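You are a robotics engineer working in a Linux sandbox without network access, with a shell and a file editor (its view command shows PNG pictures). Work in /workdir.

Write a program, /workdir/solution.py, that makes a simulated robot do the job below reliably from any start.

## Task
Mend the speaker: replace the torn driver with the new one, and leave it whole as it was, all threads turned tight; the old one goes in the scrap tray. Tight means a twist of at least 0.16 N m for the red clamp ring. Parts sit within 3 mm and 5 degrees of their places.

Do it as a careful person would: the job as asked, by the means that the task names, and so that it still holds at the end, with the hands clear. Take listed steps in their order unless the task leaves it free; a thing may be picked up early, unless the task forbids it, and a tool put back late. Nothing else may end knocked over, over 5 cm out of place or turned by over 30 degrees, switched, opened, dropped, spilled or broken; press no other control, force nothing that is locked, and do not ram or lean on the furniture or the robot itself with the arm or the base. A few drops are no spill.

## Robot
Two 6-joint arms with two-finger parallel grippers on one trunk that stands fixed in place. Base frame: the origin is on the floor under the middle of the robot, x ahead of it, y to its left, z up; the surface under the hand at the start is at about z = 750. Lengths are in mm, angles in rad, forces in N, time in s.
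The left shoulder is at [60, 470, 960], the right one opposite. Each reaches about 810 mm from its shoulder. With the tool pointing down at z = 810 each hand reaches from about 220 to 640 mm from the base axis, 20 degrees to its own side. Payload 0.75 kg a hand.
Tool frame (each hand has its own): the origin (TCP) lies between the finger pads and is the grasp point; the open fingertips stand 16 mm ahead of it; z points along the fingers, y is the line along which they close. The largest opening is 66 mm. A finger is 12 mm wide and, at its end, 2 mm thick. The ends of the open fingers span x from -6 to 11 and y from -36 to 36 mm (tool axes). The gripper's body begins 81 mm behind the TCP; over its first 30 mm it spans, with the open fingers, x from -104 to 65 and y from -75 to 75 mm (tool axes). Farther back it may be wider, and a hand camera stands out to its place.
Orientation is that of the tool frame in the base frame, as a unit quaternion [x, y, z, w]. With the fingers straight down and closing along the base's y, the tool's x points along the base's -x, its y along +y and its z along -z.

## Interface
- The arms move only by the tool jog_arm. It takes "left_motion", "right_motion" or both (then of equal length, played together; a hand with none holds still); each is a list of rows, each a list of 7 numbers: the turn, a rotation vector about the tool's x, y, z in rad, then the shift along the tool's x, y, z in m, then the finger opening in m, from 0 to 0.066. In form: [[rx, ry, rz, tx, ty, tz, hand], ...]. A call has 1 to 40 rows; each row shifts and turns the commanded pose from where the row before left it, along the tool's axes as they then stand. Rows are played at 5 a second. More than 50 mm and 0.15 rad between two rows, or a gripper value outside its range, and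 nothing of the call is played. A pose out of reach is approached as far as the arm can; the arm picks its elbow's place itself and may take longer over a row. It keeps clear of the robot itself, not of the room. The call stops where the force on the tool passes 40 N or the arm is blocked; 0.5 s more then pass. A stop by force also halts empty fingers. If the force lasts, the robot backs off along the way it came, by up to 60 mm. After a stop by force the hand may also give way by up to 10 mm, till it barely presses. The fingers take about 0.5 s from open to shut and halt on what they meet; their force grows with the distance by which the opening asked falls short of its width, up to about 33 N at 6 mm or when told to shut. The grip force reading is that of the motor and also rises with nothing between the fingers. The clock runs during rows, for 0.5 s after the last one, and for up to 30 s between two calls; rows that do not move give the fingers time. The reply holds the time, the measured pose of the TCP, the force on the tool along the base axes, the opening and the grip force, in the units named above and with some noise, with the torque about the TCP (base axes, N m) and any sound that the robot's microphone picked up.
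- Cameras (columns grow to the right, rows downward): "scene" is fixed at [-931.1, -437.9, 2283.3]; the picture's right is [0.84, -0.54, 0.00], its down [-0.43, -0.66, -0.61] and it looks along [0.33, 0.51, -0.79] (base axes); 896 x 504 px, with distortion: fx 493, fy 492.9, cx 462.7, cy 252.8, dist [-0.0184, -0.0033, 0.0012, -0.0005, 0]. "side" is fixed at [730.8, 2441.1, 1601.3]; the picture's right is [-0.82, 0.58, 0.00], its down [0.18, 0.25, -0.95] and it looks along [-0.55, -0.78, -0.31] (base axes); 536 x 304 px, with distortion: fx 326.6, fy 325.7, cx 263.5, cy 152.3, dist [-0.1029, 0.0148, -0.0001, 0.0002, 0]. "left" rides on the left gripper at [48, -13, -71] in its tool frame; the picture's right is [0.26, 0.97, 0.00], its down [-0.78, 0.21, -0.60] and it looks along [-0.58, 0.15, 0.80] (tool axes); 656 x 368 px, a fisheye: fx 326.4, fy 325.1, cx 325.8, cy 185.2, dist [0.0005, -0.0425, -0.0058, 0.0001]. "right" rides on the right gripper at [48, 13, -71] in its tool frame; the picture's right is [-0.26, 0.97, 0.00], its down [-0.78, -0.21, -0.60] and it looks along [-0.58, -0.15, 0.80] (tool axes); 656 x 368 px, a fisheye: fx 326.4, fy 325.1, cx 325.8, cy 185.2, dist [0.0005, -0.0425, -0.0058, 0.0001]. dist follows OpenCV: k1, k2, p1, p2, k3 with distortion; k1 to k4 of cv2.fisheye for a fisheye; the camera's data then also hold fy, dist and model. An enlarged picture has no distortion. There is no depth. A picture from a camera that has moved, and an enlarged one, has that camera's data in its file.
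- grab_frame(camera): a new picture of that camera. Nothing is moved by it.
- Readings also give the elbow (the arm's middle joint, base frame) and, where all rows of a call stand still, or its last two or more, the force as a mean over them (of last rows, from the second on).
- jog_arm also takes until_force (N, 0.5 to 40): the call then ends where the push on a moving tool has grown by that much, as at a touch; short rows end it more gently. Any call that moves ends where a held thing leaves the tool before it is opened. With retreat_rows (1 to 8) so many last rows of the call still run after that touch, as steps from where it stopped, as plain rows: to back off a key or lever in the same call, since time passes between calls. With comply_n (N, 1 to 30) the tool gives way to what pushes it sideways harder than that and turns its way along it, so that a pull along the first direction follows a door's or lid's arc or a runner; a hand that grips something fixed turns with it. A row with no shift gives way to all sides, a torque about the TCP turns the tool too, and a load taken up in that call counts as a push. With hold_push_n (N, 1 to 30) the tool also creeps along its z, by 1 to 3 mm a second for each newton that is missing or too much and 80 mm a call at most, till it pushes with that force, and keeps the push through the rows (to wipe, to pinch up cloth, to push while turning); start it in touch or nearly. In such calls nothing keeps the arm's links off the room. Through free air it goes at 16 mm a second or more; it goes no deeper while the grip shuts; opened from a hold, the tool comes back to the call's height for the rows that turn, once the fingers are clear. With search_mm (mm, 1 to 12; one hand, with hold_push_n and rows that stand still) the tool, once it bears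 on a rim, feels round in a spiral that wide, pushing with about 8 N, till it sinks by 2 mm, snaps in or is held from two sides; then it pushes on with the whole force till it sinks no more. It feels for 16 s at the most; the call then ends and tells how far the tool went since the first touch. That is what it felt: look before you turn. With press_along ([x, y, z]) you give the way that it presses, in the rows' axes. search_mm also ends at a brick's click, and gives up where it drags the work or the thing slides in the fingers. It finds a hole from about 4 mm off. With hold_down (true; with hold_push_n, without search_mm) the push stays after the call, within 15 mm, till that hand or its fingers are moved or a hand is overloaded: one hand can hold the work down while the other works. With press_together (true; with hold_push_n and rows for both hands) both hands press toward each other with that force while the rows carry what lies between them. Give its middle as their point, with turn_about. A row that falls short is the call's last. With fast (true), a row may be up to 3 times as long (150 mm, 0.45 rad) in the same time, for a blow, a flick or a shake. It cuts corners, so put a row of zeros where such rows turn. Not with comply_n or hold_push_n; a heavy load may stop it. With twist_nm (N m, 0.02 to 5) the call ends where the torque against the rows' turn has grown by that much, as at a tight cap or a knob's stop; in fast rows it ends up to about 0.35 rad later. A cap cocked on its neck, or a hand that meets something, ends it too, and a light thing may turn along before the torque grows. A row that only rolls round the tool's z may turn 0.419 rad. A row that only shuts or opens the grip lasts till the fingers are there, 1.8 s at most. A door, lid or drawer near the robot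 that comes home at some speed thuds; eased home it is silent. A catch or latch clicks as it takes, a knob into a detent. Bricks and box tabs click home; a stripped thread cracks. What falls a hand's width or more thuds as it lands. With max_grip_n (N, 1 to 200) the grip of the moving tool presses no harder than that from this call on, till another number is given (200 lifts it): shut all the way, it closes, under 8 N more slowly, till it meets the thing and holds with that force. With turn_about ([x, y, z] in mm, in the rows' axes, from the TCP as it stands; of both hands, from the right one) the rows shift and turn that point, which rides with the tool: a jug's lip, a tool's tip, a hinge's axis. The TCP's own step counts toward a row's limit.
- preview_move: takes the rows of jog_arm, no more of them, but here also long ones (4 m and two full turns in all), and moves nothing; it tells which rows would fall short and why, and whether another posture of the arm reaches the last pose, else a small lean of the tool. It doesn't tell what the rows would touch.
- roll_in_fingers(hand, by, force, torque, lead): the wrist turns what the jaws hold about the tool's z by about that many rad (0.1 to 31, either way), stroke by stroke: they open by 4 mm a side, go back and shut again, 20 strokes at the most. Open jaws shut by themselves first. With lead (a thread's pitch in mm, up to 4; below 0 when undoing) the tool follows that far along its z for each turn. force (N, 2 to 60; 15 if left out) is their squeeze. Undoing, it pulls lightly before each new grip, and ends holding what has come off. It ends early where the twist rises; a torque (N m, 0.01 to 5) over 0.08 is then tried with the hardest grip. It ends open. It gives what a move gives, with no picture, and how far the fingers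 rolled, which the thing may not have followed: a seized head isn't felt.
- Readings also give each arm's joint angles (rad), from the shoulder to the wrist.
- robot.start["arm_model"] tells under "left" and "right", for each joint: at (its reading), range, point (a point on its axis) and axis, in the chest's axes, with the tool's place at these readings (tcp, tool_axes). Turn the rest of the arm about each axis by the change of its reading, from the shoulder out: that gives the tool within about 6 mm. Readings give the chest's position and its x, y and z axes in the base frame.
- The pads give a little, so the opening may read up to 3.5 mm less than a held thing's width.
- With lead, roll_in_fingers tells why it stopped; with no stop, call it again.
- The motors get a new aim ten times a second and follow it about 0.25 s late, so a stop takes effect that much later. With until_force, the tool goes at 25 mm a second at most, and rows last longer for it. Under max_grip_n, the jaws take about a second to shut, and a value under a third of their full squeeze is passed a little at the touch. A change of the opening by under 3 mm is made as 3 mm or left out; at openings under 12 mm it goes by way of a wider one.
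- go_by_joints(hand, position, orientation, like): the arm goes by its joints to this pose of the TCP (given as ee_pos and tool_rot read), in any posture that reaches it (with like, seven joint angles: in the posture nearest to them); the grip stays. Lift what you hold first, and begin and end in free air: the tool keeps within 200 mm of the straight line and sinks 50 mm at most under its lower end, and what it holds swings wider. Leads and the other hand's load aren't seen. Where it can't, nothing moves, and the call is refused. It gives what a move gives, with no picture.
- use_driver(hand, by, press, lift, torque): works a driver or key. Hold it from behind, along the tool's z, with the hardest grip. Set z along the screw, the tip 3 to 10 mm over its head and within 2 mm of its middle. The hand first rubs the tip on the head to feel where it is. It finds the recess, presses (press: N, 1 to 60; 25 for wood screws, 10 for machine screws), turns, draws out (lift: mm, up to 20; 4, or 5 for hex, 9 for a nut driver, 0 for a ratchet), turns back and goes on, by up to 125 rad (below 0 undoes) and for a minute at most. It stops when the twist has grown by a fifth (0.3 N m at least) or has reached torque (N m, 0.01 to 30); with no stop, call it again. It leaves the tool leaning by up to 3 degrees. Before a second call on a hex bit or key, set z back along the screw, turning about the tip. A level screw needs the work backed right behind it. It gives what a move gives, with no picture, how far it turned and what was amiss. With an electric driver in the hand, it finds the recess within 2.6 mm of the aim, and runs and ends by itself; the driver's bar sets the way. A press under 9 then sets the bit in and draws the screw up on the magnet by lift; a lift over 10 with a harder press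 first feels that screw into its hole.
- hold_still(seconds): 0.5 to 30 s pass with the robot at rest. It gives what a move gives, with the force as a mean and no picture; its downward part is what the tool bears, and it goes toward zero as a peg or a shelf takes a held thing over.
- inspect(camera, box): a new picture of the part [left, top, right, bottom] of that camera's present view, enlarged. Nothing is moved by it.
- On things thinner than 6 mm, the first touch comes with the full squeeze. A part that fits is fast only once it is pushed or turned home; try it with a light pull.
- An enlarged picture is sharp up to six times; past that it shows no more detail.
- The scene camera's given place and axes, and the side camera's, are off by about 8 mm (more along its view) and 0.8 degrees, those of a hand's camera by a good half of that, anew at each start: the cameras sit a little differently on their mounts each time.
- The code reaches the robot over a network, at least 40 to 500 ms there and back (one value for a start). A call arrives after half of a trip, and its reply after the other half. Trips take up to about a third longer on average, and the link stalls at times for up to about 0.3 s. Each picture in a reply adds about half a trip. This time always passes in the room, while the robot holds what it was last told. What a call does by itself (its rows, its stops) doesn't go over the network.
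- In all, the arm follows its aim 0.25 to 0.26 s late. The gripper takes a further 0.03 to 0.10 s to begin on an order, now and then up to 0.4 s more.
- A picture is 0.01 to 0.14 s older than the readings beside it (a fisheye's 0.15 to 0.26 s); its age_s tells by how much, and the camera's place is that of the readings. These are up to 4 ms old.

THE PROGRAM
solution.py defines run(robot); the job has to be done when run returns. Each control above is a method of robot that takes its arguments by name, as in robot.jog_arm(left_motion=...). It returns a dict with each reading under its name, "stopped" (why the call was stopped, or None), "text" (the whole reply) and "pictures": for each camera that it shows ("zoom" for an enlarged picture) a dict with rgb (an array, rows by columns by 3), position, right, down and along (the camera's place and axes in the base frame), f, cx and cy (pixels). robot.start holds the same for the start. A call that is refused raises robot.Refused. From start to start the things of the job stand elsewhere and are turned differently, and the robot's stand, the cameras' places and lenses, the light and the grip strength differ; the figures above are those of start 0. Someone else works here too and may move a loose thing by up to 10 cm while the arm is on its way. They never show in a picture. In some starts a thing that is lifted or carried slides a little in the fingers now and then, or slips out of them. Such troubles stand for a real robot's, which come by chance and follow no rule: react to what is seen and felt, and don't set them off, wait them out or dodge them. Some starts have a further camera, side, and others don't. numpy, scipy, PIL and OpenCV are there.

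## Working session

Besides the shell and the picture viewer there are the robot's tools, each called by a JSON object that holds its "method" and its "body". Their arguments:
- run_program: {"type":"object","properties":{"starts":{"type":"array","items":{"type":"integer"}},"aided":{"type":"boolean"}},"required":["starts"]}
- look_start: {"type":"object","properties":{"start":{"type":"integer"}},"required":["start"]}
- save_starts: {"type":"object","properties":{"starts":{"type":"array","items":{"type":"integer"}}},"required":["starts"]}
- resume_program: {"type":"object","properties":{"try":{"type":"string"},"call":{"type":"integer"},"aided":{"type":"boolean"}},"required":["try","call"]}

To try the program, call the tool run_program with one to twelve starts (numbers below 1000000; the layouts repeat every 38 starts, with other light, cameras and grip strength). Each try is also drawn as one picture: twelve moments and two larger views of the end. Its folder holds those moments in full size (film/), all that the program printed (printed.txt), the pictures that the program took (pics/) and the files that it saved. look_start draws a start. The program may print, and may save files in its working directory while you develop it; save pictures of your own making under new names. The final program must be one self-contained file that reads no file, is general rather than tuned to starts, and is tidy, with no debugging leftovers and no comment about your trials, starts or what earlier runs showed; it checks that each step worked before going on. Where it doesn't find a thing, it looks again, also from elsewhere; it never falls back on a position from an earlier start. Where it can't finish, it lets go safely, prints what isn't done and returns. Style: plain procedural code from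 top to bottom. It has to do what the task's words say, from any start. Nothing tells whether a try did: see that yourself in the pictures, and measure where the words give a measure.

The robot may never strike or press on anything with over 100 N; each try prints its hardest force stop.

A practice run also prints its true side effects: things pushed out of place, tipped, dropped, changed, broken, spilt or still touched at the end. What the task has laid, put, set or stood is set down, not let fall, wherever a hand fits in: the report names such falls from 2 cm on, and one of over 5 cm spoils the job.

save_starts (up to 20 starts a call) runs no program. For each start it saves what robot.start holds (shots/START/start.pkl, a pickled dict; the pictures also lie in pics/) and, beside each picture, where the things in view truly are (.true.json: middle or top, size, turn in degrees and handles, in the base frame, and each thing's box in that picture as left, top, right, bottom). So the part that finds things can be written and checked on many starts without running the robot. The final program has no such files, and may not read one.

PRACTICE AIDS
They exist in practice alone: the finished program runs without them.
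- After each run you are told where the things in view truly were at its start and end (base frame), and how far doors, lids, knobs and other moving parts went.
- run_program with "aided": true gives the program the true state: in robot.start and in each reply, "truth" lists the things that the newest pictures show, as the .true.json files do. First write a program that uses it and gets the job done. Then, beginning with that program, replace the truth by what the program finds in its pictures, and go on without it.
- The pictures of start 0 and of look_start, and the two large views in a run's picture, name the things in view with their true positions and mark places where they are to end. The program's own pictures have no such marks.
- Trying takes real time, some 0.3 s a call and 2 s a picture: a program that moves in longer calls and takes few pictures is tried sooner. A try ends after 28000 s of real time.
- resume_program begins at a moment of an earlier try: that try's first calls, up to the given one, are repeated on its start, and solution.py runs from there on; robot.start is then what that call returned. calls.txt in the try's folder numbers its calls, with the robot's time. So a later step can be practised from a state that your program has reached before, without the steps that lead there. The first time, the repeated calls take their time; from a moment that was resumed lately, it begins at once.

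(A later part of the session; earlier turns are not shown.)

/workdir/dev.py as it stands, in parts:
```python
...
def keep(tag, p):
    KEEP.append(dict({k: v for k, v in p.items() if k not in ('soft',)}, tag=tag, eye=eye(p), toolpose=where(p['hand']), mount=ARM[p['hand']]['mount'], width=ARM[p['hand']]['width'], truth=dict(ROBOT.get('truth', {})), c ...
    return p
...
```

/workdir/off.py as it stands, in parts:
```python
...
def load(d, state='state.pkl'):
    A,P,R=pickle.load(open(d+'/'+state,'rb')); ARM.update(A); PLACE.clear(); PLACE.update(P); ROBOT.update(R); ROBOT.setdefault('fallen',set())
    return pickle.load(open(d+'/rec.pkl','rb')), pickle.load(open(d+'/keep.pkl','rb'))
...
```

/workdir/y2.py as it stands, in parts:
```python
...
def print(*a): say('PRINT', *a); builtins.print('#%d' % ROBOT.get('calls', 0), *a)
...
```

```bash
cd /workdir; sed -n 1,330p src/f_job.py
```

```text
# ---------------------------------------------------------------- taking and laying

def find(hand, name, heading=None):
    """Look at a thing where it should stand. If it stands elsewhere, the step has to be planned anew."""
    before = PLACE[name]
    if not look_at(hand, name, heading):
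        locate(name)
    if has_moved(name, before):
        raise Mishap("the %s has moved" % name)


def confirm(hand, name, picture=None, sure=0.0):
    """Measure a thing anew from where the hand is; a match below sure only tells that it is still there."""
    before = PLACE[name]
    match = see(hand, name, picture)
    if not match or has_moved(name, before):
        raise Mishap("the %s is not where it was" % name)
    if match < sure:
        note(name, before)


def shut(hand, name):
    if abs(grip(hand, 0) - WIDTH[name]) > 2.5:
        raise Mishap("the fingers missed the %s" % name)
    ARM[hand]["grips"] = name


def come_round(hand, goal, above):
    """Line the open fingers up this far above a grasp and lower them to it."""
    move(hand, raised(goal, above), step=8)
    settle(hand, raised(goal, above), 1.2, 4)
    move(hand, goal, step=4, free=False)
    if where(hand)[2, 3] > goal[2, 3] + 6:
        raise Mishap("the fingers came down on something")
    settle(hand, goal, 0.9, 2)


def reach_for(hand, name, way):
    """Bring the open fingers to the sides of a thing."""
    def goal():
        return grasp_pose(name, PLACE[name], *way)

    ARM[hand]["opening"] = OPENING[name]
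    find(hand, name, yaw_of(PLACE[name]) + way[0])
    travel(hand, raised(goal(), DEPTH[name] + 25))
    confirm(hand, name, None, 0.7 if name in ROUND else 0.85)
    come_round(hand, goal(), DEPTH[name] + 9)


def note_grasp(hand, name):
    riders = {rider: inv(PLACE[name]) @ PLACE[rider] for rider in PLACE if lies_on(rider, name)}
    for rider in riders:
        del PLACE[rider]
    grasp = inv(where(hand)) @ PLACE[name]
    grasp[1, 3] = 0
    ARM[hand].update(holds=name, grasp=grasp, riders=riders, source=PLACE.pop(name))
    ROBOT["fallen"].discard(name)
    if not lies(held(hand)):
        see_held(hand)


def note_release(hand, T):
    arm = ARM[hand]
    PLACE[arm["holds"]], arm["holds"] = T, None
    PLACE.update({rider: T @ seat for rider, seat in arm["riders"].items()})


def holding_at(hand, T):
    """The tool's pose that has the held thing at this pose."""
    return T @ inv(ARM[hand]["grasp"])


def carry(hand, target):
    """Bring the held thing over a pose, low, but clear of all that stands on the way."""
    arm, start, heights = ARM[hand], held(hand), relief()
    points = np.vstack([corners(arm["holds"]) * [size, size, 1] for size in (0.4, 0.8, 1.15)]
                       + [put(inv(arm["grasp"]), hand_points(arm["width"]))])
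    length = max(distance(start, target), 60 * abs(wrap(yaw_of(target) - yaw_of(start))))
    way = [level(between(start, target, s)) for s in np.linspace(0, 1, int(length / 10) + 2)]
    margin = 18 if arm["holds"] in ("speaker", "housing") else 10   # the arm sags under these
    clear = MAT + margin + np.array([(height_under(heights, put(T, points)) - points[:, 2]).max() for T in way])
    steps = np.abs(np.arange(len(way))[:, None] - np.arange(len(way)))
    tops = (clear - 7 * np.maximum(0, steps - 2)).max(1)
    if start[2, 3] < tops[0] - 3:
        move(hand, raised(where(hand), tops[0] - start[2, 3]), step=5, free=False)
    move(hand, *[holding_at(hand, raised(T, top - T[2, 3])) for T, top in zip(way[1:], tops[1:])], step=15)


def let_go(hand):
    name = ARM[hand]["holds"]
    note_release(hand, level(held(hand)))
    relax(hand)
    grip(hand, OPENING[name])
    move(hand, raised(where(hand), DEPTH[name] + 12), step=4)


def set_down(hand, spot):
    """Stand the held thing on the mat, or in the tray."""
    name = ARM[hand]["holds"]
    carry(hand, spot)
    see_held(hand)
    move(hand, holding_at(hand, raised(spot, 8)), step=5)
    move(hand, holding_at(hand, raised(spot, -7)), step=2.5, free=False)
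    if held(hand)[2, 3] > spot[2, 3] + 5:
        raise Mishap("something lies where the %s was to stand" % name)
    let_go(hand)


def target_of(hand):
    """The seat of the held part; a round one keeps the turn that suits the arm."""
    name = ARM[hand]["holds"]
    seat, T = seat_of(name), held(hand)
    return upright(*seat[:3, 3], yaw_of(T) + wrap(bearing(hand, seat) - bearing(hand, T))) if name in ROUND else seat


def fit_in(hand, entry, rest):
    """Lower the held part into its seat. It meets that at the height entry above it and comes to lie at rest."""
    name = ARM[hand]["holds"]
    for x, y in ((0, 0), (0, 0), (1.3, 0), (-1.3, 0), (0, 1.2), (0, -1.2)):
        carry(hand, target_of(hand))
        picture = photo(hand)
        see_held(hand, picture)
        if name in ROUND:
            confirm(hand, "housing", picture, 0.85)
        target = target_of(hand) @ shift(x, y, 0)
        thread_through(hand, holding_at(hand, raised(target, entry)), entry - rest + 6)
        if held(hand)[2, 3] < target[2, 3] + (entry + rest) / 2:
            return
    raise Mishap("the %s does not go in" % name)


def stand_up(name):
    """Take a round part that lies askew or hemmed in and stand it on the open mat; or else make room for that."""
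    ROBOT["fallen"].add(name)
    look_for(name)
    heights = relief(name)
    way = way_to_stand(name, OPENING[name], 5, heights)
    neighbour = not way and room_for(name)
    if neighbour:
        return bring(*neighbour)
    way = way or way_to_stand(name, WIDTH[name] + 9, 2.5, cv2.erode(heights, np.ones((3, 3))))
    if not way:
        raise Mishap("no hand can take the %s as it lies" % name)
    hand, opening, figures, end = way
    ARM[hand]["opening"] = opening
    park(OTHER[hand])
    travel(hand, askew_grasp(name, *figures)[0] @ shift(0, 0, -60))
    confirm(hand, name, None, 0.7)
    come_round(hand, askew_grasp(name, *figures)[0], 32)
    shut(hand, name)
    note_grasp(hand, name)
    travel(hand, raised(end, 12))
    move(hand, raised(end, -5), step=2.5, free=False)
    let_go(hand)
    take_stock(name)


def plan(name, target, leans):
    way = next_leg(name, target, leans)
    if not way:
        for other in [other for other, T in PLACE.items() if other == name or on_mat(other, T)]:
            look_for(other)
        raise Mishap("no hand can bring the %s to its place" % name)
    return way


def fetch(name, leans, target=None):
    """Take a thing with a hand that reaches the target, or its seat, handing it on by way of the mat if need be."""
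    for _ in range(6):
        if name in ROUND and (lies(PLACE[name]) or not can_take(name)):
            stand_up(name)
            continue
        (hand, way, stop), last = plan(name, seat_of(name) if target is None else target, leans)
        if last and target is None:
            find(hand, SEAT[name][0], yaw_of(stop) + way[0])
            if name == "grille":
                travel(hand, raised(grasp_pose(name, seat_of(name), *way), 25))
                confirm(hand, "housing", None, 0.85)
        reach_for(hand, name, way)
        shut(hand, name)
        note_grasp(hand, name)
        if last:
            return hand
        set_down(hand, stop)
    raise Mishap("the %s cannot be brought within reach" % name)


def is_seated(name, within):
    return name in PLACE and (np.abs(gap_between(seat_of(name), PLACE[name])[:3]) < within).all()


def looks_seated(hand, name, within):
    """See whether a part lies in its seat."""
    host = SEAT[name][0]
    for turn in (0, 0.6):
        if not look_at(hand, host, bearing(hand, PLACE[host]) + turn):
            locate(host)
        if see(hand, name) and is_seated(name, within):
            return True
    locate(name)
    return False


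def take_stock(name):
    """See where a thing that slipped out has landed, and whether the housing has stayed put."""
    ROBOT["fallen"].add(name)
    look_for(name)
    if name == "grille" and is_seated(name, (10, 10, 14)):
        note_closed()
    elif "housing" in PLACE and name not in ("housing", "grille"):
        place = PLACE.pop(name)
        look_for("housing")
        PLACE[name] = place
    if name in PLACE and on_mat(name, PLACE[name]) and not lies(PLACE[name]):
        ROBOT["fallen"].discard(name)


def note_closed():
    PLACE["speaker"] = PLACE.pop("grille")
    for name in ("housing", "ring", "old driver", "new driver"):
        if name in PLACE and distance(PLACE[name], PLACE["speaker"]) < 35:
            del PLACE[name]


def withdraw(hand):
    """Take the grille up off the housing, then over the ring and away from the other hand."""
    for _ in range(3):
        lift = MAT + HEIGHT["speaker"] + 31 - held(hand)[2, 3]
        if lift > 3:
            move(hand, raised(where(hand), lift), step=4, free=False)
    start = raised(where(hand), max(0, MAT + HEIGHT["speaker"] + 46 - held(hand)[2, 3]))
    away = start[:3, 2] * [-1, -1, 0] / np.linalg.norm(start[:2, 2])
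    move(hand, shift(*10 * away) @ start, shift(*70 * away) @ start, step=6)


def clear_hands():
    """Put down what the hands hold, open them and take them out of the way. Looks for what has slipped out."""
    lost = []
    for hand in sorted(HANDS, key=lambda hand: -where(hand)[2, 3]):
        arm = ARM[hand]
        name = arm["holds"]
        if name and not arm["grips"]:
            lost.append(name)
            note_release(hand, upright(*held(hand)[:2, 3], MAT + HEIGHT[name], yaw_of(held(hand))))
        if arm["holds"] == "grille" and ARM[OTHER[hand]]["grips"]:
            withdraw(hand)
        if not arm["holds"] and not arm["parked"]:
            arm.update(grips=None, anchored=False)
            relax(hand)
            if arm["width"] > 25:
                grip(hand, min(66, arm["width"] + 18))
            move(hand, aloft(where(hand)), step=8, free=False)
            arm["opening"] = 66
            park(hand)
    for hand in HANDS:
        if ARM[hand]["holds"]:
            see_held(hand)
            set_down(hand, spot_aside(hand))
            park(hand)
    for name in lost:
        take_stock(name)


# ---------------------------------------------------------------- the ring's thread

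STROKE = 2.7   # the wrist rolls this far either way
FREE = 4.8     # the ring rests this far above its seat where its thread begins
PITCH = 1.5


def regrip_ring(hand, angle, way):
    """Open the fingers round the ring on the boss, roll to this angle and grip it anew, ready to turn it that way."""
    arm = ARM[hand]
    relax(hand)
    if arm["opening"] == 0:
        grip(hand, 55)
    leads = []
    for goal in (angle - 0.1 * way, angle):
        roll(hand, goal, 0.35)
        leads.append(arm["order"][5] - arm["q"][5])
    arm["play"][5] = sorted(leads)
    confirm(hand, "ring")
    T = where(hand)
    settle(hand, grasp_pose("ring", PLACE["ring"], np.arctan2(-T[0, 1], T[1, 1]) - yaw_of(PLACE["ring"]), 0), 1.0)
    shut(hand, "ring")


def twist(hand):
    """The torque that the wrist's roll bears, beyond its friction."""
    arm = ARM[hand]
    lead = arm["order"][5] - arm["q"][5]
    return abs(lead - np.clip(lead, *arm["play"][5])) * STIFFNESS[5]


def housing_turn(hand):
    """By how much the housing has turned on the mat since it was last seen."""
    before = PLACE["housing"]
    see(hand, "housing")
    return wrap(yaw_of(PLACE["housing"]) - yaw_of(before))


def lifts_off(hand):
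    """Try whether the gripped ring comes away without the housing."""
    start, housing, ring = where(hand), PLACE["housing"], PLACE["ring"]
    move(hand, raised(start, 10), step=2, free=False)
    picture = photo(hand)
    PLACE["ring"] = raised(ring, where(hand)[2, 3] - start[2, 3])
    see(hand, "ring", picture)
    top = PLACE.pop("ring")
    see(hand, "housing", picture)
    PLACE["ring"] = top
    if top[2, 3] > seat_of("ring")[2, 3] + FREE + 3.5:
        return True
    move(hand, start, step=2, free=False)
    note("housing", housing)
    PLACE["ring"] = ring
    return False


def loosen(hand):
    """Break the gripped ring loose. Pressing down keeps the housing from turning along."""
    for force in (12, 17, 23):
        bear_down(hand, force)
        roll(hand, rolled(hand) + 0.7, 0.07)
        if abs(housing_turn(hand)) < 0.1 and twist(hand) < 0.15:
            return
    raise Mishap("the ring does not come loose")
```

```bash
cd /workdir; sed -n 331,600p src/f_job.py; cat y10.py; cat y2.py
```

```text
def unscrew(hand):
    """Undo the ring and lift it off."""
    enough = 2 * np.pi * FREE / PITCH
    regrip_ring(hand, 0 if ROBOT["undone"] > enough else -STROKE, 1)
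    for stroke in range(8):
        if ROBOT["undone"] > enough and lifts_off(hand):
            ROBOT["threaded"] = False
            note_grasp(hand, "ring")
            move(hand, raised(where(hand), 18), step=4, free=False)
            roll(hand, 0, 0.3)
            return
        if stroke:
            regrip_ring(hand, -STROKE, 1)
        start = rolled(hand)
        if stroke == 0:
            loosen(hand)
        bear_down(hand, 3)
        roll(hand, STROKE, 0.3)
        ROBOT["undone"] += rolled(hand) - start
    raise Mishap("the ring does not come off")


def tighten(hand):
    """Under a firm press, wind the wrist on in small steps. Tells whether the ring took the full twist."""
    regrip_ring(hand, min(STROKE, rolled(hand) + 1.5), -1)
    bear_down(hand, 15)
    twists = [0.0]
    for count in range(1, 37):
        roll(hand, ARM[hand]["order"][5] * roll_sense(hand) - (0.02 if twists[-1] > 0.3 else 0.04), 0.025)
        twists.append(twist(hand))
        if min(twists[-2:]) > 0.34 or count > 16 and np.mean(twists[-14:]) > 0.22:
            return True
        if count > 12 and np.mean(twists[-12:]) < 0.05:
            break
    return False


def screw_on(hand):
    """Run the gripped ring down its thread. Tells whether it got tight."""
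    ROBOT["threaded"] = True
    quick = 2 * np.pi * (min(FREE, PLACE["ring"][2, 3] - seat_of("ring")[2, 3]) / PITCH - 0.9)
    for stroke in range(10):
        if stroke:
            regrip_ring(hand, STROKE, -1)
        bear_down(hand, 6)
        start = rolled(hand)
        stopped = quick > 0 and roll(hand, max(-STROKE, start - quick), 0.25, twist_nm=0.15)["stopped"]
        quick -= start - rolled(hand)
        if not stopped and rolled(hand) > 0.1 - STROKE:
            quick = 0
            stopped = roll(hand, -STROKE, 0.08, twist_nm=0.08)["stopped"]
        if stopped and tighten(hand):
            return True
    return False


# ---------------------------------------------------------------- the steps
# Each step does what is left of it, so that it can be begun anew after a mishap.

def bring(name, target):
    hand = fetch(name, LEANS, target)
    set_down(hand, target)
    find(hand, name)


def housing_hand():
    """The hand that works on the housing, which is first brought within its reach if need be."""
    if not worker_for(PLACE["housing"]):
        bring("housing", work_spot("housing"))
    hand = worker_for(PLACE["housing"])
    if not hand:
        raise Mishap("the housing is out of reach")
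    return hand


def pull_grille():
    """Hold the housing down with one hand and pull the grille off with the other. Gives that hand."""
    puller = puller_for(PLACE["speaker"], relief("speaker"), 20)
    if not puller:
        bring("speaker", work_spot("speaker"))
        calibrate()
        puller = puller_for(PLACE["speaker"], relief("speaker"), 20) or puller_for(PLACE["speaker"], relief("speaker"))
    if not puller:
        raise Mishap("the speaker is not within reach of both hands")
    holder = OTHER[puller]
    find(holder, "speaker")
    for hand, above in ((holder, 48), (puller, 20)):
        ARM[hand]["opening"] = 66
        travel(hand, raised(pull_poses(PLACE["speaker"], puller)[hand] @ shift(0, 0, -70), 25))
        before = PLACE["speaker"]
        if hand == holder:
            confirm(hand, "speaker", None, 0.8)
        elif see(hand, "speaker", None, 5) < 0.8 or distance(before, PLACE["speaker"]) > 5:
            PLACE["speaker"] = before
        come_round(hand, pull_poses(PLACE["speaker"], puller)[hand], above)
        shut(hand, "speaker")
    grasp = inv(where(puller)) @ PLACE["speaker"]
    start = {hand: where(hand) for hand in HANDS}
    for lift in [*range(4, 37, 4), 12, 30, 38, 44, 12, 40, 50]:
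        move(puller, raised(start[puller], lift), step=2, free=False)
        rise = {hand: where(hand)[2, 3] - start[hand][2, 3] for hand in HANDS}
        if rise[puller] - rise[holder] > 7:
            break
    else:
        raise Mishap("the grille does not come off")
    PLACE["housing"] = raised(PLACE.pop("speaker"), -HEIGHT["grille"])
    PLACE["old driver"], PLACE["ring"] = seat_of("new driver"), seat_of("ring")
    ARM[puller].update(holds="grille", grips="grille", grasp=grasp, riders={}, source=seat_of("grille"))
    withdraw(puller)
    relax(holder)
    grip(holder, 66)
    move(holder, raised(where(holder), 45), step=5)
    park(holder)
    see_held(puller)
    return puller


def put_aside(name):
    """Take a part that has come to lie on the housing off it."""
    if not on_mat(name, PLACE[name]):
        hand = fetch(name, LEANS, PLACE[name])
        set_down(hand, spot_aside(hand))


def remove_grille():
    if "speaker" in PLACE:
        hand = pull_grille()
        set_down(hand, spot_aside(hand))
    put_aside("grille")


def ring_on_boss():
    return ROBOT["threaded"] or is_seated("ring", (3, 3, FREE + 3))


def reach_for_ring():
    """Bring a hand's open fingers round the ring on the boss. Gives that hand."""
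    hand = housing_hand()
    find(hand, "housing")
    seat = seat_of("ring")
    PLACE["ring"] = raised(seat, np.clip(PLACE["ring"][2, 3] - seat[2, 3], 0, FREE))
    reach_for(hand, "ring", (turns(hand, "ring", PLACE["ring"])[0], 0))
    return hand


def remove_ring():
    if ring_on_boss():
        hand = reach_for_ring()
        unscrew(hand)
        set_down(hand, spot_aside(hand))
    put_aside("ring")


def scrap_old_driver():
    if not is_seated("old driver", (36, 26, 12)):
        hand = fetch("old driver", LEANS)
        carry(hand, target_of(hand))
        confirm(hand, "tray")
        set_down(hand, target_of(hand))
        if not looks_seated(hand, "old driver", (36, 26, 12)):
            raise Mishap("the torn driver does not lie in the tray")


def insert_new_driver():
    if not is_seated("new driver", (2, 2, 2.5)):
        housing_hand()
        hand = fetch("new driver", LEANS[:1])
        fit_in(hand, 15, 0)
        let_go(hand)
        if not looks_seated(hand, "new driver", (2, 2, 2.5)):
            raise Mishap("the new driver does not sit in the housing")


def refit_ring():
    if ring_on_boss():
        hand = reach_for_ring()
        shut(hand, "ring")
    else:
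        housing_hand()
        hand = fetch("ring", LEANS[:1])
        fit_in(hand, 15.5, FREE)
        note_release(hand, level(held(hand)))
    tight = screw_on(hand)
    relax(hand)
    grip(hand, 55)
    move(hand, raised(where(hand), 25), step=4)
    if not (looks_seated(hand, "ring", (2, 2, 1.5)) and tight):
        ROBOT["undone"] = 2 * np.pi * (PLACE["ring"][2, 3] - seat_of("ring")[2, 3]) / PITCH
        remove_ring()
        insert_new_driver()
        raise Mishap("the ring did not run down tight")


def press_on(hand):
    """Press the grille down until it snaps on."""
    for force in (10, 16, 22, 28):
        bear_down(hand, force)
        if latched():
            break


def refit_grille():
    housing_hand()
    hand = fetch("grille", LEANS[:1])
    ROBOT["heard"] = "pop"
    for _ in range(3):
        fit_in(hand, 8, 2)
        press_on(hand)
        if latched():
            let_go(hand)
            return note_closed()
    raise Mishap("the grille does not snap on")


def return_speaker():
    """Stand the speaker where it stood at first, and see that its grille is still fast."""
    home = ROBOT["home"]
    look_for("speaker")
    if distance(PLACE["speaker"], home) > 25 or abs(wrap(yaw_of(PLACE["speaker"]) - yaw_of(home))) > 0.25:
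        bring("speaker", home)
    if not latched():
        (hand, way, _), _ = plan("speaker", PLACE["speaker"], LEANS)
        touch = grasp_pose("speaker", PLACE["speaker"], *way, depth=2)
        ARM[hand]["opening"] = 40
        travel(hand, raised(touch, 15))
        move(hand, touch, step=3, free=False)
        press_on(hand)
    if not latched():
        raise Mishap("the grille has come loose")


def attempt(step):
    for tries in range(10):
        try:
            if tries:
                clear_hands()
            return step()
        except Mishap as mishap:
            print("Once more:", mishap)
    raise RuntimeError("ten attempts have failed")


def run(robot):
    set_up(robot)
    steps = {"look over the mat": survey,
             "take the grille off": remove_grille,
             "take the clamp ring off": remove_ring,
             "put the torn driver in the scrap tray": scrap_old_driver,
             "put the new driver in": insert_new_driver,
             "screw the clamp ring tight": refit_ring,
             "press the grille on": refit_grille,
             "put the speaker back": return_speaker,
             "clear the hands": clear_hands}
    for k, step in enumerate(steps.values()):
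        try:
            attempt(step)
        except (RuntimeError, robot.Refused) as reason:
            print("Stopped: %s. Not done: %s." % (reason, ", ".join(list(steps)[k:])))
            try:
                attempt(clear_hands)
            except (RuntimeError, robot.Refused) as reason:
                print("The hands are not clear: %s." % reason)
            return
    print("The speaker is mended.")
_carry = carry
DROPS = {}
def carry(hand, target):
    arm = ARM[hand]; name = arm['holds']
    if 'rng' not in DROPS: DROPS['rng'] = np.random.default_rng(int(abs(ROBOT['home'][0, 3] * 1000)) % 100000)
    rng = DROPS['rng']; start = held(hand); L = distance(start, target)
    if name in ('ring', 'old driver', 'new driver', 'grille') and L > 45 and DROPS.get(name, 0) < (1 if name in ('grille', 'old driver') else 2) and rng.uniform() < (0.3 if name == 'grille' else 0.7):
        H = relief(); ss = np.linspace(0.1, 0.9, 33)
        under = np.array([height_under(H, between(start, target, s)[:3, 3]) for s in ss])
        edge = np.flatnonzero(np.abs(np.diff(under)) > 5)
        s = ss[rng.choice(edge)] + rng.normal(0, 6) / L if len(edge) and rng.uniform() < 0.75 else rng.uniform(0.15, 0.85)
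        mid = level(between(start, target, np.clip(s, 0.1, 0.95)))
        if mid[0, 3] > 335:
            DROPS[name] = DROPS.get(name, 0) + 1
            _carry(hand, mid)
            d = target[:3, 3] - start[:3, 3]; d[2] = 0
            arm.update(opening=float(OPENING[name]), grips=None)
            move(hand, shift(*6 * d / np.linalg.norm(d)) @ where(hand), step=6)
            say('DROP', name, brief(held(hand)))
            raise Mishap('DROPPED the %s' % name)
    return _carry(hand, target)
for n in ('way_to_stand', 'room_for'): nest(n)
for n in ('survey', 'anchor', 'take_stock', 'look_for', 'calibrate', 'loosen', 'press_on', 'locate', 'find', 'reach_for', 'carry', 'let_go', 'set_down', 'fit_in', 'looks_seated', 'stand_up', 'withdraw', 'clear_hands', 'regrip_ring', 'housing_turn', 'unscrew', 'lifts_off', 'tighten', 'screw_on', 'bring', 'pull_grille', 'remove_grille', 'remove_ring', 'scrap_old_driver', 'insert_new_driver', 'refit_ring', 'refit_grille', 'return_speaker', 'next_leg', 'spot_aside', 'work_spot', 'thread_through'): nest(n)
trace('settle', lambda r, h, g, *w: state('      settled', h, g))
trace('grip', lambda r, h, o: state('      grip %d' % o, h))
trace('bear_down', lambda r, h, f: state('      bear %d' % f, h))
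trace('roll', lambda r, h, a, *x, **k: state('      roll %.2f q %.3f tw %.2f' % (a, rolled(h), twist(h)), h))
trace('move', lambda r, h, *g, **k: state('      moved', h, g[-1]))
trace('see_held', lambda r, h, *a: say('      see_held', r, ARM[h]['grasp'][:3, 3], 'tilt %.1f' % np.degrees(tilt_of(held(h))), brief(held(h)), truth(TRUE_NAME[ARM[h]['holds']])))
trace('attempt', lambda r, *a: checkpoint())
trace('thread_through', lambda r, h, g, d: state('      through', h, g))
import builtins
def print(*a): say('PRINT', *a); builtins.print('#%d' % ROBOT.get('calls', 0), *a)
_run = run
run = wrap_run(_run)
```

```bash
cd /workdir; cat dev.py hist.py crop.py falltest.py falldbg.py off.py lg.sh build.sh y9.py; ls runs | tail -10
```

```text
# ---- development helpers
import pickle, traceback
np.set_printoptions(precision=2, suppress=True, linewidth=200)
LOGF = []; REC = []
def say(*a):
    LOGF.append(' '.join(str(x) for x in a))
def truth(name):
    return ROBOT.get('truth', {}).get(name)
def spy(robot):
    class R:
        Refused = robot.Refused
        start = robot.start
        def __getattr__(s, n):
            def f(**k):
                r = getattr(robot, n)(**k); ROBOT['calls'] = ROBOT.get('calls', 0) + 1
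                for t in r.get('truth') or []: ROBOT.setdefault('truth', {})[t['name']] = t
                if 'left_force' in r: REC.append({'call': ROBOT['calls'], 'n': n, 'order': {h: ARM[h]['order'].copy() for h in HANDS}, **{k: v for k, v in r.items() if k not in ('pictures', 'text')}})
                extra = [l for l in r['text'].split('\n') if not l.startswith(('left', 'right', 'chest', 'time', 'taken')) and 'of its own' not in l]
                if extra or r['stopped']: say('   #%d' % ROBOT['calls'], n, r['stopped'], extra)
                return r
            return f
    return R()
def state(tag, h, goal=None):
    r = ROBOT['reply']; T = where(h); a = ARM[h]
    e = '' if goal is None else 'err %s %s' % (T[:3, 3] - goal[:3, 3], np.degrees(rotvec(T[:3, :3] @ goal[:3, :3].T)))
    say('#%d' % ROBOT.get('calls', 0), tag, h[0], T[:3, 3].round(1), e, 'lead', ((a['order'] - a['q']) * 1000).round().astype(int), 'F', r[h + '_force'], 'T', r[h + '_torque'], 'w', r[h + '_finger_gap'], r[h + '_finger_force'])
def tell(*names):
    for n, t in ROBOT.get('truth', {}).items():
        if any(k in n for k in names): say('      ', n, t.get('centre'), t.get('yaw'), 'tilt', t.get('tilt'), t.get('foot_top_z'), t.get('size'))
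def draw(p, res, name, sc=1):
    im = cv2.resize(p['rgb'][:, :, ::-1].copy(), None, fx=sc, fy=sc, interpolation=cv2.INTER_CUBIC)
    for u in (pixels(p, put(res['pose'], res['outline'][:, :3])) + 0.5) * sc - 0.5:
        if abs(u).max() < 5000: cv2.circle(im, (int(u[0] * 16), int(u[1] * 16)), 10, (0, 255, 255), -1, cv2.LINE_AA, 4)
    cv2.imwrite(name, im)
KEEP = []
def keep(tag, p):
    KEEP.append(dict({k: v for k, v in p.items() if k not in ('soft',)}, tag=tag, eye=eye(p), toolpose=where(p['hand']), mount=ARM[p['hand']]['mount'], width=ARM[p['hand']]['width'], truth=dict(ROBOT.get('truth', {})), call=ROBOT.get('calls')))
    return p
def save_state(name):
    pickle.dump((ARM, PLACE, {k: v for k, v in ROBOT.items() if k not in ('robot', 'reply')}), open(name, 'wb'))
def checkpoint():
    save_state('cp%d.pkl' % ROBOT['calls']); say('CHECKPOINT', ROBOT['calls'])
def restore(robot, path):
    A, P, R = pickle.load(open('/workdir/runs/' + path, 'rb')); ARM.update(A); PLACE.update(P); ROBOT.update(R); ROBOT['robot'] = robot
def wrap_run(job):
    def run(robot):
        try:
            job(spy(robot))
        except Exception:
            __builtins__["print"](traceback.format_exc()[-300:]) if isinstance(__builtins__, dict) else __builtins__.print(traceback.format_exc()[-300:]); say(traceback.format_exc())
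        open('log.txt', 'w').write('\n'.join(LOGF) + '\n'); pickle.dump(KEEP, open('keep.pkl', 'wb')); pickle.dump(REC, open('rec.pkl', 'wb')); save_state('state.pkl')
    return run

TRUE_NAME = {'speaker': 'grey speaker grille', 'grille': 'grey speaker grille', 'housing': 'black speaker housing', 'ring': 'red clamp ring', 'old driver': 'torn driver', 'new driver': 'new driver', 'tray': 'scrap tray'}
def versus(name):
    t = truth(TRUE_NAME[name]); T = PLACE.get(name)
    if t is None or T is None: return ''
    T = middle_of(name, T) if lies(T) else T
    return 'true %s top %s yaw %s tilt %s | err %s %.1f' % (t['centre'], t.get('foot_top_z'), t.get('yaw'), t.get('tilt'), T[:2, 3] - t['centre'][:2], np.degrees(wrap(2 * (yaw_of(T) - np.radians(t.get('yaw') or 0))) / 2))
def trace(fname, show=None):
    f = globals()[fname]
    def g(*a, **k):
        r = f(*a, **k)
        if show: show(r, *a, **k)
        return r
    globals()[fname] = g
def brief(x):
    if isinstance(x, np.ndarray) and x.shape == (4, 4): return '[%.1f %.1f %.1f y%.0f]' % (*x[:3, 3], np.degrees(yaw_of(x)))
    if isinstance(x, dict): return '{}'
    if isinstance(x, (list, tuple)): return '(' + ','.join(brief(y) for y in x[:4]) + ')'
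    if isinstance(x, float): return '%.2f' % x
    if isinstance(x, np.ndarray) and x.size > 8: return 'arr'
    return str(x)
DEPTH_ = [0]
def nest(fname):
    f = globals()[fname]
    def g(*a, **k):
        say('#%d t%.0f' % (ROBOT.get('calls', 0), ROBOT.get('reply', {}).get('time', 0)), '>' * (DEPTH_[0] + 1), fname, *[brief(x) for x in a], *['%s=%s' % (n, brief(v)) for n, v in k.items()]); DEPTH_[0] += 1
        try: r = f(*a, **k)
        finally: DEPTH_[0] -= 1
        if r is not None: say('#%d' % ROBOT.get('calls', 0), '<' * (DEPTH_[0] + 1), fname, '=', brief(r))
        return r
    globals()[fname] = g
trace('photo', lambda r, hand: keep('p', r))
def _d(r, picture, name, guess=None, within=0):
    if KEEP and np.array_equal(KEEP[-1]['q'], picture['q']): KEEP[-1].setdefault('dets', []).append((name, None if r is None else (r['pose'], r['outline'])))
    say('      detect', name, 'pic', len(KEEP) - 1, None if r is None else '%.2f %.2f %s' % (r['match'], r['shown'], brief(r['place'])), '' if r is None or guess is None else 'moved %s' % gap_between(guess, r['place'])[:3])
trace('detect', _d)
trace('see', lambda r, hand, name, *a, **k: say('      see', name, r, versus(name)))
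trace('find_mount', lambda r, p: say('mount', r))
import sys,pickle,numpy as np
d=sys.argv[1]; a,b=int(sys.argv[2]),int(sys.argv[3]); names=sys.argv[4:]
K=pickle.load(open('runs/'+d+'/keep.pkl','rb'))
for i,p in enumerate(K):
    if a<=p['call']<=b:
        print(i,'#%d'%p['call'],p['hand'][0],' | '.join('%s %s y%s t%s'%(n.split()[-1],[int(x) for x in t['centre']],t.get('yaw'),t.get('tilt')) for n,t in p['truth'].items() if any(k in n for k in names) and 'centre' in t))
import sys
exec(open('/workdir/off.py').read())
# crop.py RUN name idx...   (crops round the true place)
ims=[]
for spec in sys.argv[1:]:
    d,name,idx=spec.split(':'); K=pickle.load(open('runs/'+d+'/keep.pkl','rb'))
    for i in map(int,idx.split(',')):
        p=K[i]; t=[v for k,v in p['truth'].items() if name in k][0]
        X=put(inv(p['eye']),[t['centre']]); u=pixels(p,X)[0]; r=50*p['f']/np.linalg.norm(X)
        M=np.array([[150/r,0,150-150/r*u[0]],[0,150/r,150-150/r*u[1]]]); im=cv2.warpAffine(p['rgb'][:,:,::-1].copy(),M,(300,300),flags=cv2.INTER_CUBIC)
        cv2.putText(im,'%s %d t%s'%(d[4:],i,t.get('tilt')),(3,14),0,.45,(0,255,255),1); ims.append(im)
while len(ims)%4: ims.append(0*ims[0])
cv2.imwrite('/tmp/m.png',np.vstack([np.hstack(ims[i:i+4]) for i in range(0,len(ims),4)]))
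exec(open('/workdir/off.py').read())
import time
SETS=[('031_start10','old driver',51,60),('031_start7','new driver',64,82),('033_start7','new driver',9,16),('033_start7','new driver',38,41),('034_start21','new driver',73,76),('036_start30','old driver',51,69),('036_start34','new driver',65,85)]
sel=[int(x) for x in sys.argv[1:]] or range(len(SETS))
for d,n,a,b in [SETS[k] for k in sel]:
    R,K=load('runs/'+d); out=[]; t0=time.time(); cnt=0
    for i in range(a,b+1):
        p=soft(K[i]); t=p['truth'][TRUE_NAME[n]]; c=np.array(t['centre'])
        for m,tn in TRUE_NAME.items():
            if m in ('housing','grille','ring','tray') and tn in p['truth']:
                q=p['truth'][tn]; off=(PLACE['tray'][:2,3]-p['truth']['scrap tray']['centre'][:2]); PLACE[m]=upright(*(q['centre'][:2]+off),MAT+HEIGHT[m],np.radians(q['yaw']))
        PLACE.pop('speaker',None)
        X=put(inv(eye(p)),[c]); 
        if X[0,2]<20 or unseen(p,pixels(p,X)[None])[0,0]: continue
        ROBOT['fallen']={n}; g=upright(c[0]+30,c[1]-20,781); PLACE[n]=g; cnt+=1
        r=detect(p,n,g,130 if i==a else np.inf)
        out.append('%d(%d):'%(i,np.linalg.norm(X))+('-' if r is None else '%.2f e%.0f t%.0f h%.0f'%(r['match'],np.linalg.norm(put(r['place'],[0,0,-12])-c),np.degrees(tilt_of(r['place'])),np.degrees(axis_heading(r['place'])))))
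    print(d,t['tilt'],'%.1fs'%((time.time()-t0)/max(cnt,1)),' | '.join(out),flush=True)
exec(open('/workdir/off.py').read())
for d,n,i in [('033_start7','new driver',40),('031_start10','old driver',55),('031_start10','old driver',60),('034_start21','new driver',76),('036_start30','old driver',61),('036_start30','old driver',55)]:
    R,K=load('runs/'+d); p=soft(K[i]); c=np.array(p['truth'][TRUE_NAME[n]]['centre'])
    for m,tn in TRUE_NAME.items():
        if m in ('housing','grille','ring','tray') and tn in p['truth']:
            q=p['truth'][tn]; off=(PLACE['tray'][:2,3]-p['truth']['scrap tray']['centre'][:2]); PLACE[m]=upright(*(q['centre'][:2]+off),MAT+HEIGHT[m],np.radians(q['yaw']))
    PLACE.pop('speaker',None); g=upright(c[0]+30,c[1]-20,781); PLACE[n]=g
    P=odd_patches(p,n,g,np.inf); print(d,i,'patch dists',[int(np.linalg.norm(x-c)) for x in P])
    st=sorted([s for x in P for s in stances(p,n,x)],key=lambda s:-s[0])[:25]; out=[]
    for sc,T in st:
        r=fit(p,inv(eye(p))@T,lambda v:side_outline(n,v),(3.5,2,1.3,1),[8,8,8,.3,.3,1e-4],1.5); T=eye(p)@r['pose']
        body=colours_at(p,r['pose'],corners(n)*[.6,.6,.7])
        out.append((r['match'],'%.2f m%.2f e%.0f t%.0f teal%.2f low%.0f'%(sc,r['match'],np.linalg.norm(put(T,[0,0,-12])-c),np.degrees(tilt_of(T)),teal(body).mean() if len(body) else -1,put(T,corners(n))[:,2].min()-MAT)))
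    print('   ',[o[1] for o in sorted(out)[::-1][:3]])
import sys, pickle, glob
for f in sorted(glob.glob('/workdir/src/[a-f]_*.py'))+['/workdir/dev.py']: exec(open(f).read())
def load(d, state='state.pkl'):
    A,P,R=pickle.load(open(d+'/'+state,'rb')); ARM.update(A); PLACE.clear(); PLACE.update(P); ROBOT.update(R); ROBOT.setdefault('fallen',set())
    return pickle.load(open(d+'/rec.pkl','rb')), pickle.load(open(d+'/keep.pkl','rb'))
def soft(p): p['soft']=cv2.GaussianBlur(p['rgb'].astype(np.float32),(0,0),0.8); r,g,_=np.vstack([p['soft'][teal(p['soft'])],[128,255,255]]).T; p.update(mat=np.percentile(g,70),hue=np.median(r/g)); return p
def ortho(p,T,xr,yr,z,sc=6):
    "T: thing pose in camera axes"
    xs=np.arange(xr[0],xr[1],1/sc); ys=np.arange(yr[1],yr[0],-1/sc); X,Y=np.meshgrid(xs,ys)
    uv=pixels(p,put(T,np.c_[X.ravel(),Y.ravel(),np.full(X.size,z)])).reshape(*X.shape,2)
    return sample(p['rgb'],uv)
def say(*a): pass
#!/bin/sh
# lg.sh RUN_start FROM TO [filter-out]: log between two call numbers
awk -v a=$2 -v b=$3 '{ if (match($0,/^ *#[0-9]+/)) { s=substr($0,RSTART,RLENGTH); gsub(/[ #]/,"",s); c=s+0 } if (c>=a && c<=b) print }' runs/$1/log.txt | grep -vE "${4:-^$}" | sed -E "s/ lead \[/ L[/; s/\{'name': '[a-z ]*', //; s/'size': [^]]*\], //; s/  +/ /g; s/([0-9]\.[0-9]{2})[0-9]+/\1/g" | cut -c1-${W:-170}
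#!/bin/sh
# dev build: sources + dev helpers + given experiment files
cat src/[a-f]_*.py dev.py "$@" > solution.py
def _job(robot):
    restore(robot, '034_start21/state.pkl'); read(robot.start)
    for arm in ARM.values(): arm['anchored'] = False
    for step in (insert_new_driver, refit_ring, refit_grille, return_speaker, clear_hands): attempt(step)
    print('done')
run = wrap_run(_job)
036_start34
036_start35
037_start0
037_start2
037_start28
037_start3
037_start36
037_start37
037_start4
037_start5
```

```bash
cd /workdir; for s in 37 3 4 0; do echo == $s; grep -n "DROP\|PRINT" runs/037_start$s/log.txt | cut -c1-140; done; python hist.py 037_start37 200 240 'torn' 'new d' | sed -n '1p;5p;$p';  python hist.py 037_start3 200 250 'torn' 'new d' | sed -n '1p;5p;$p'; python hist.py 037_start4 210 260 'torn' 'new d' | sed -n '1p;5p;$p'; python hist.py 037_start0 250 304 'torn' 'new d' | sed -n '1p;5p;$p'
```

```text
== 37
221:DROP ring [472.0 184.2 807.3 y109]
222:PRINT Once more: DROPPED the ring
319:DROP old driver [393.3 66.1 832.1 y-94]
320:PRINT Once more: DROPPED the old driver
354:PRINT Stopped: the old driver is nowhere to be seen. Not done: put the torn driver in the scrap tray, put the new driver in, screw the c
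== 3
219:DROP ring [408.8 90.3 835.8 y111]
220:PRINT Once more: DROPPED the ring
287:DROP ring [466.4 84.2 777.1 y-5]
288:PRINT Once more: DROPPED the ring
323:DROP old driver [394.5 35.1 832.4 y-92]
324:PRINT Once more: DROPPED the old driver
358:PRINT Stopped: the old driver is nowhere to be seen. Not done: put the torn driver in the scrap tray, put the new driver in, screw the c
== 4
245:DROP old driver [389.8 -167.4 819.7 y-105]
246:PRINT Once more: DROPPED the old driver
348:DROP new driver [395.4 -3.6 814.5 y-11]
349:PRINT Once more: DROPPED the new driver
383:PRINT Stopped: the new driver is nowhere to be seen. Not done: put the new driver in, screw the clamp ring tight, press the grille on, p
== 0
165:PRINT Once more: the ring slipped out of the fingers
230:DROP ring [470.4 82.3 783.7 y-46]
231:PRINT Once more: DROPPED the ring
266:DROP old driver [352.7 57.7 833.0 y-85]
267:PRINT Once more: DROPPED the old driver
321:PRINT Once more: the old driver is not where it was
336:PRINT Once more: the old driver has moved
402:PRINT Once more: the new driver slipped out of the fingers
461:PRINT Once more: the new driver is not where it was
496:PRINT Stopped: the new driver is nowhere to be seen. Not done: put the new driver in, screw the clamp ring tight, press the grille on, p
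52 #207 l driver [476, 163, 769] y-149.0 t0 | driver [362, 74, 794] y-94.0 t0
56 #218 l driver [476, 163, 769] y-149.0 t0 | driver [362, 74, 794] y-94.0 t0
60 #236 l driver [476, 163, 769] y-149.0 t0 | driver [361, 74, 794] y-94.0 t0
50 #212 l driver [394, 208, 769] y-117.0 t0 | driver [347, 71, 794] y-94.0 t0
54 #225 l driver [394, 208, 769] y-117.0 t0 | driver [347, 71, 794] y-94.0 t0
59 #246 l driver [394, 208, 769] y-117.0 t0 | driver [346, 71, 794] y-94.0 t0
55 #221 r driver [318, 93, 769] y-72.0 t0 | driver [443, -24, 769] y-117.0 t0
59 #230 r driver [318, 93, 769] y-72.0 t0 | driver [443, -24, 769] y-117.0 t0
67 #257 r driver [317, 93, 769] y-72.0 t0 | driver [410, -217, 773] y-130.0 t0
54 #256 r driver [371, -64, 769] y-63.0 t0 | driver [456, -104, 769] y12.0 t0
58 #270 r driver [371, -64, 769] y-63.0 t0 | driver [456, -104, 769] y12.0 t0
66 #302 l driver [372, -64, 769] y-63.0 t0 | driver [419, -214, 773] y9.0 t0
```

```bash
cd /workdir; sed -n 305,356p runs/037_start37/log.txt | cut -c1-190; python - <<'E'
import pickle
K=pickle.load(open('runs/037_start37/keep.pkl','rb'))
for i in (51,52,53,60):
    print(i,K[i]['call'],{n:(t.get('centre'),t.get('tilt')) for n,t in K[i]['truth'].items()})
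E
```

```text
#231       moved l [364.1  70.4 847.7] err [ 0.75  0.53 -1.18] [ 0.11 -0.23 -0.23] lead [ 1 -5  0  0  1  3] F [2.3, -2.0, 4.9] T [0.25, 0.26, -0.03] w 54.6 0.1
      detect old driver pic 59 0.99 1.00 [361.4 72.3 807.6 y-96] moved [-0.02 -0.13 -0.34]
      see old driver 0.9916666666666667 true [362.0, 74.0, 794.0] top [782.0, 806.0] yaw -94.0 tilt 0 | err [-0.6 -1.7] -1.9
#233       moved l [363.4  69.7 832. ] err [ 0.19 -0.21 -0.61] [-0.06 -0.08  0.06] lead [ 1 -5  0  4  2  0] F [3.5, -3.6, 4.4] T [0.28, 0.17, -0.11] w 54.6 0.0
#233       settled l [363.4  69.7 832. ] err [ 0.19 -0.21 -0.61] [-0.06 -0.08  0.06] lead [ 1 -5  0  4  2  0] F [3.5, -3.6, 4.4] T [0.28, 0.17, -0.11] w 54.6 0.0
#234       moved l [362.7  70.5 817.3] err [-0.55  0.58  0.21] [-0.08  0.02  0.14] lead [ 2 -1 -5  3  4 -6] F [2.3, -3.0, 4.6] T [0.29, 0.16, -0.07] w 54.6 0.1
#234       settled l [362.7  70.5 817.3] err [-0.55  0.58  0.21] [-0.08  0.02  0.14] lead [ 2 -1 -5  3  4 -6] F [2.3, -3.0, 4.6] T [0.29, 0.16, -0.07] w 54.6 0.1
#235       grip 0 l [362.5  70.6 816.5]  lead [ 1 -3 -4  3  3 -6] F [-0.9, 1.6, 7.1] T [0.22, -0.04, 0.01] w 34.4 33.0
      see_held True [ 2.01 -0.33  9.42] tilt 0.3 [361.0 72.0 807.1 y-96] {'name': 'torn driver', 'centre': [361.0, 74.0, 794.0], 'size': [36.0, 36.0, 24.0], 'yaw': -94.0, 'tilt': 0, 'foot_to
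#236 t544 >> set_down left [454.0 56.0 781.0 y-89]
#236 t544 >>> carry left [388.3 67.3 799.4 y-94]
#237       moved l [362.6  70.5 841.7] err [ 0.06 -0.03 -0.34] [ 0.24 -0.08  0.11] lead [  0 -49 -15   5   5  -7] F [-1.3, 1.8, -7.3] T [-0.3, -0.13, -0.02] w 34.4 32.8
#238       moved l [389.4  65.5 841.7] err [-0.53 -0.34 -0.37] [ 0.08  0.02 -0.18] lead [ -3  -6 -18   5   7  -3] F [-11.8, 13.6, -0.3] T [-0.25, -0.28, 0.02] w 34.4 33.1
#239       moved l [394.9  64.7 841.5] err [-0.4   0.15 -0.18] [0.09 0.2  0.07] lead [ -2  -7 -16  -1   4  -4] F [-12.5, 13.4, 0.4] T [-0.29, -0.18, 0.06] w 54.4 0.0
DROP old driver [393.3 66.1 832.1 y-94]
PRINT Once more: DROPPED the old driver
#239 t550 > clear_hands
#241       grip 66 l [395.   64.6 841.7]  lead [  1 -27  -6   1   0  -1] F [5.0, -5.0, -1.2] T [0.13, 0.01, -0.04] w 65.9 0.0
#242       moved l [394.5  64.9 864. ] err [-0.53  0.25 -1.  ] [0.14 0.12 0.2 ] lead [  0 -49 -18   1   5  -5] F [-2.1, 2.4, -7.4] T [-0.32, -0.17, 0.03] w 65.9 0.0
#242 t553 >> anchor left
#244 t560 >> take_stock old driver
#244 t560 >>> look_for old driver
      detect old driver pic 61 None 
      see old driver 0.0 true [421.0, 59.0, 769.0] top [757.0, 781.0] yaw -110.0 tilt 180 | err [-27.72   7.1 ] 15.9
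      detect old driver pic 62 None 
      see old driver 0.0 true [421.0, 59.0, 769.0] top [757.0, 781.0] yaw -110.0 tilt 180 | err [-27.72   7.1 ] 15.9
      detect old driver pic 63 None 
      see old driver 0.0 true [421.0, 59.0, 769.0] top [757.0, 781.0] yaw -110.0 tilt 180 | err [-27.72   7.1 ] 15.9
      detect old driver pic 64 None 
      see old driver 0.0 true [421.0, 59.0, 769.0] top [757.0, 781.0] yaw -110.0 tilt 180 | err [-27.72   7.1 ] 15.9
#253 t611 >>>> locate old driver
      detect old driver pic 65 None 
      detect old driver pic 66 None 
      detect old driver pic 67 None 
      detect old driver pic 68 None 
      detect old driver pic 69 None 
      detect old driver pic 70 None 
      detect old driver pic 71 None 
      detect old driver pic 72 None 
      detect old driver pic 73 None 
      detect old driver pic 74 None 
      detect old driver pic 75 None 
      detect old driver pic 76 None 
      detect old driver pic 77 None 
      detect old driver pic 78 None 
      detect old driver pic 79 None 
      detect old driver pic 80 None 
      detect old driver pic 81 None 
      detect old driver pic 82 None 
PRINT Stopped: the old driver is nowhere to be seen. Not done: put the torn driver in the scrap tray, put the new driver in, screw the clamp ring tight, press the grille on, put the speaker 
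#295 t833 > clear_hands
#297       grip 66 r [ 380.5 -240.1  940. ]  lead [ -1 -16 -19  -1  12  -2] F [-2.6, -1.7, -3.2] T [0.09, -0.26, 0.0] w 65.9 0.1
51 193 {'black speaker housing': ([360.0, 52.0, 777.0], 0), 'new driver': ([476.0, 163.0, 769.0], 0), 'grey speaker grille': ([358.0, 201.0, 770.0], 0), 'scrap': (None, None), 'scrap tray': ([404.0, -218.0, 768.0], 0), 'teal kit board': ([440.0, -9.0, 758.0], 0), 'leaflet': ([733.0, -18.0, 883.0], 0), 'yellow cloth': ([704.0, 422.0, 772.0], None), 'spares box lid flap': ([577.0, 45.0, 531.0], None), 'spares box lid': ([661.0, 45.0, 531.0], None), 'coils carton': ([608.0, 434.0, 556.0], 0), 'red clamp ring': ([469.0, 188.0, 779.0], 41), 'torn driver': ([362.0, 74.0, 794.0], 0), 'sockets carton': ([728.0, 434.0, 553.0], 0)}
52 207 {'black speaker housing': ([360.0, 52.0, 777.0], 0), 'new driver': ([476.0, 163.0, 769.0], 0), 'grey speaker grille': ([358.0, 201.0, 770.0], 0), 'scrap': (None, None), 'scrap tray': ([404.0, -218.0, 768.0], 0), 'teal kit board': ([440.0, -9.0, 758.0], 0), 'leaflet': ([733.0, -18.0, 883.0], 0), 'yellow cloth': ([704.0, 422.0, 772.0], None), 'spares box lid flap': ([577.0, 45.0, 531.0], None), 'spares box lid': ([661.0, 45.0, 531.0], None), 'coils carton': ([608.0, 434.0, 556.0], 0), 'red clamp ring': ([521.0, 240.0, 766.0], 0), 'torn driver': ([362.0, 74.0, 794.0], 0), 'sockets carton': ([728.0, 434.0, 553.0], 0), 'diodes carton': ([608.0, 434.0, 435.0], 0), 'relays carton': ([728.0, 434.0, 435.0], 0)}
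53 209 {'black speaker housing': ([360.0, 52.0, 777.0], 0), 'new driver': ([476.0, 163.0, 769.0], 0), 'grey speaker grille': ([358.0, 201.0, 770.0], 0), 'scrap': (None, None), 'scrap tray': ([404.0, -218.0, 768.0], 0), 'teal kit board': ([440.0, -9.0, 758.0], 0), 'leaflet': ([733.0, -18.0, 883.0], 0), 'yellow cloth': ([704.0, 422.0, 772.0], None), 'spares box lid flap': ([577.0, 45.0, 531.0], None), 'spares box lid': ([661.0, 45.0, 531.0], None), 'coils carton': ([608.0, 434.0, 556.0], 0), 'red clamp ring': ([521.0, 240.0, 766.0], 0), 'torn driver': ([362.0, 74.0, 794.0], 0), 'sockets carton': ([728.0, 434.0, 553.0], 0), 'diodes carton': ([608.0, 434.0, 435.0], 0), 'relays carton': ([728.0, 434.0, 435.0], 0)}
60 236 {'black speaker housing': ([360.0, 51.0, 777.0], 0), 'new driver': ([476.0, 163.0, 769.0], 0), 'grey speaker grille': ([358.0, 201.0, 770.0], 0), 'scrap': (None, None), 'scrap tray': ([404.0, -218.0, 768.0], 0), 'teal kit board': ([440.0, -9.0, 758.0], 0), 'leaflet': ([733.0, -18.0, 883.0], 0), 'yellow cloth': ([704.0, 422.0, 772.0], None), 'spares box lid flap': ([577.0, 45.0, 531.0], None), 'spares box lid': ([661.0, 45.0, 531.0], None), 'coils carton': ([608.0, 434.0, 556.0], 0), 'red clamp ring': ([525.0, 239.0, 766.0], 0), 'torn driver': ([361.0, 74.0, 794.0], 0), 'sockets carton': ([728.0, 434.0, 553.0], 0), 'diodes carton': ([608.0, 434.0, 435.0], 0), 'relays carton': ([728.0, 434.0, 435.0], 0)}
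```

```bash
cd /workdir; cat view.py; ls runs/037_start37 runs/037_start37/film; python view.py runs/037_start37 3 0.7 52-60
```

```text
import sys,pickle,cv2,numpy as np
exec(open('/workdir/src/a_geom.py').read()); exec(open('/workdir/src/c_vis.py').read())
d=sys.argv[1]; K=pickle.load(open(d+'/keep.pkl','rb')); cols=int(sys.argv[2]); sc=float(sys.argv[3]); tags=[]
for t in sys.argv[4:]:
    tags+= [str(i) for i in range(int(t.split('-')[0]),int(t.split('-')[1])+1)] if '-' in t else [t]
ims=[]
for i,p in enumerate(K):
    if not tags or p['tag'] in tags or str(i) in tags:
        im=cv2.resize(p['rgb'][:,:,::-1].copy(),None,fx=sc,fy=sc,interpolation=cv2.INTER_CUBIC); cv2.putText(im,'%d %s #%s %s'%(i,p['hand'],p['call'],[(n,r is not None) for n,r in p.get('dets',[])]),(3,14),0,0.45,(0,255,255),1)
        for n,r in p.get('dets',[]):
            if r is not None:
                for u in (pixels(p,put(r[0],r[1][::2,:3]))+0.5)*sc-0.5:
                    if abs(u).max()<5000: cv2.circle(im,(int(u[0]*16),int(u[1]*16)),8,(0,255,0),-1,cv2.LINE_AA,4)
        ims.append(im)
H=max(i.shape[0] for i in ims); W=max(i.shape[1] for i in ims)
rows=[]
for r in range(0,len(ims),cols):
    h=max(i.shape[0] for i in ims[r:r+cols]); row=np.zeros((h,W*cols,3),np.uint8)
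    for k,i in enumerate(ims[r:r+cols]): row[:i.shape[0],k*W:k*W+i.shape[1]]=i
    rows.append(row)
cv2.imwrite('/tmp/m.png',np.vstack(rows))
runs/037_start37:
calls.txt
cp119.pkl
cp226.pkl
cp300.pkl
cp41.pkl
film
film.png
keep.pkl
log.txt
pics
printed.txt
rec.pkl
solution.py
state.pkl

runs/037_start37/film:
00_0s.png
01_24s.png
02_69s.png
03_102s.png
04_138s.png
05_181s.png
06_262s.png
07_337s.png
08_423s.png
09_527s.png
10_758s.png
11_844s.png
```

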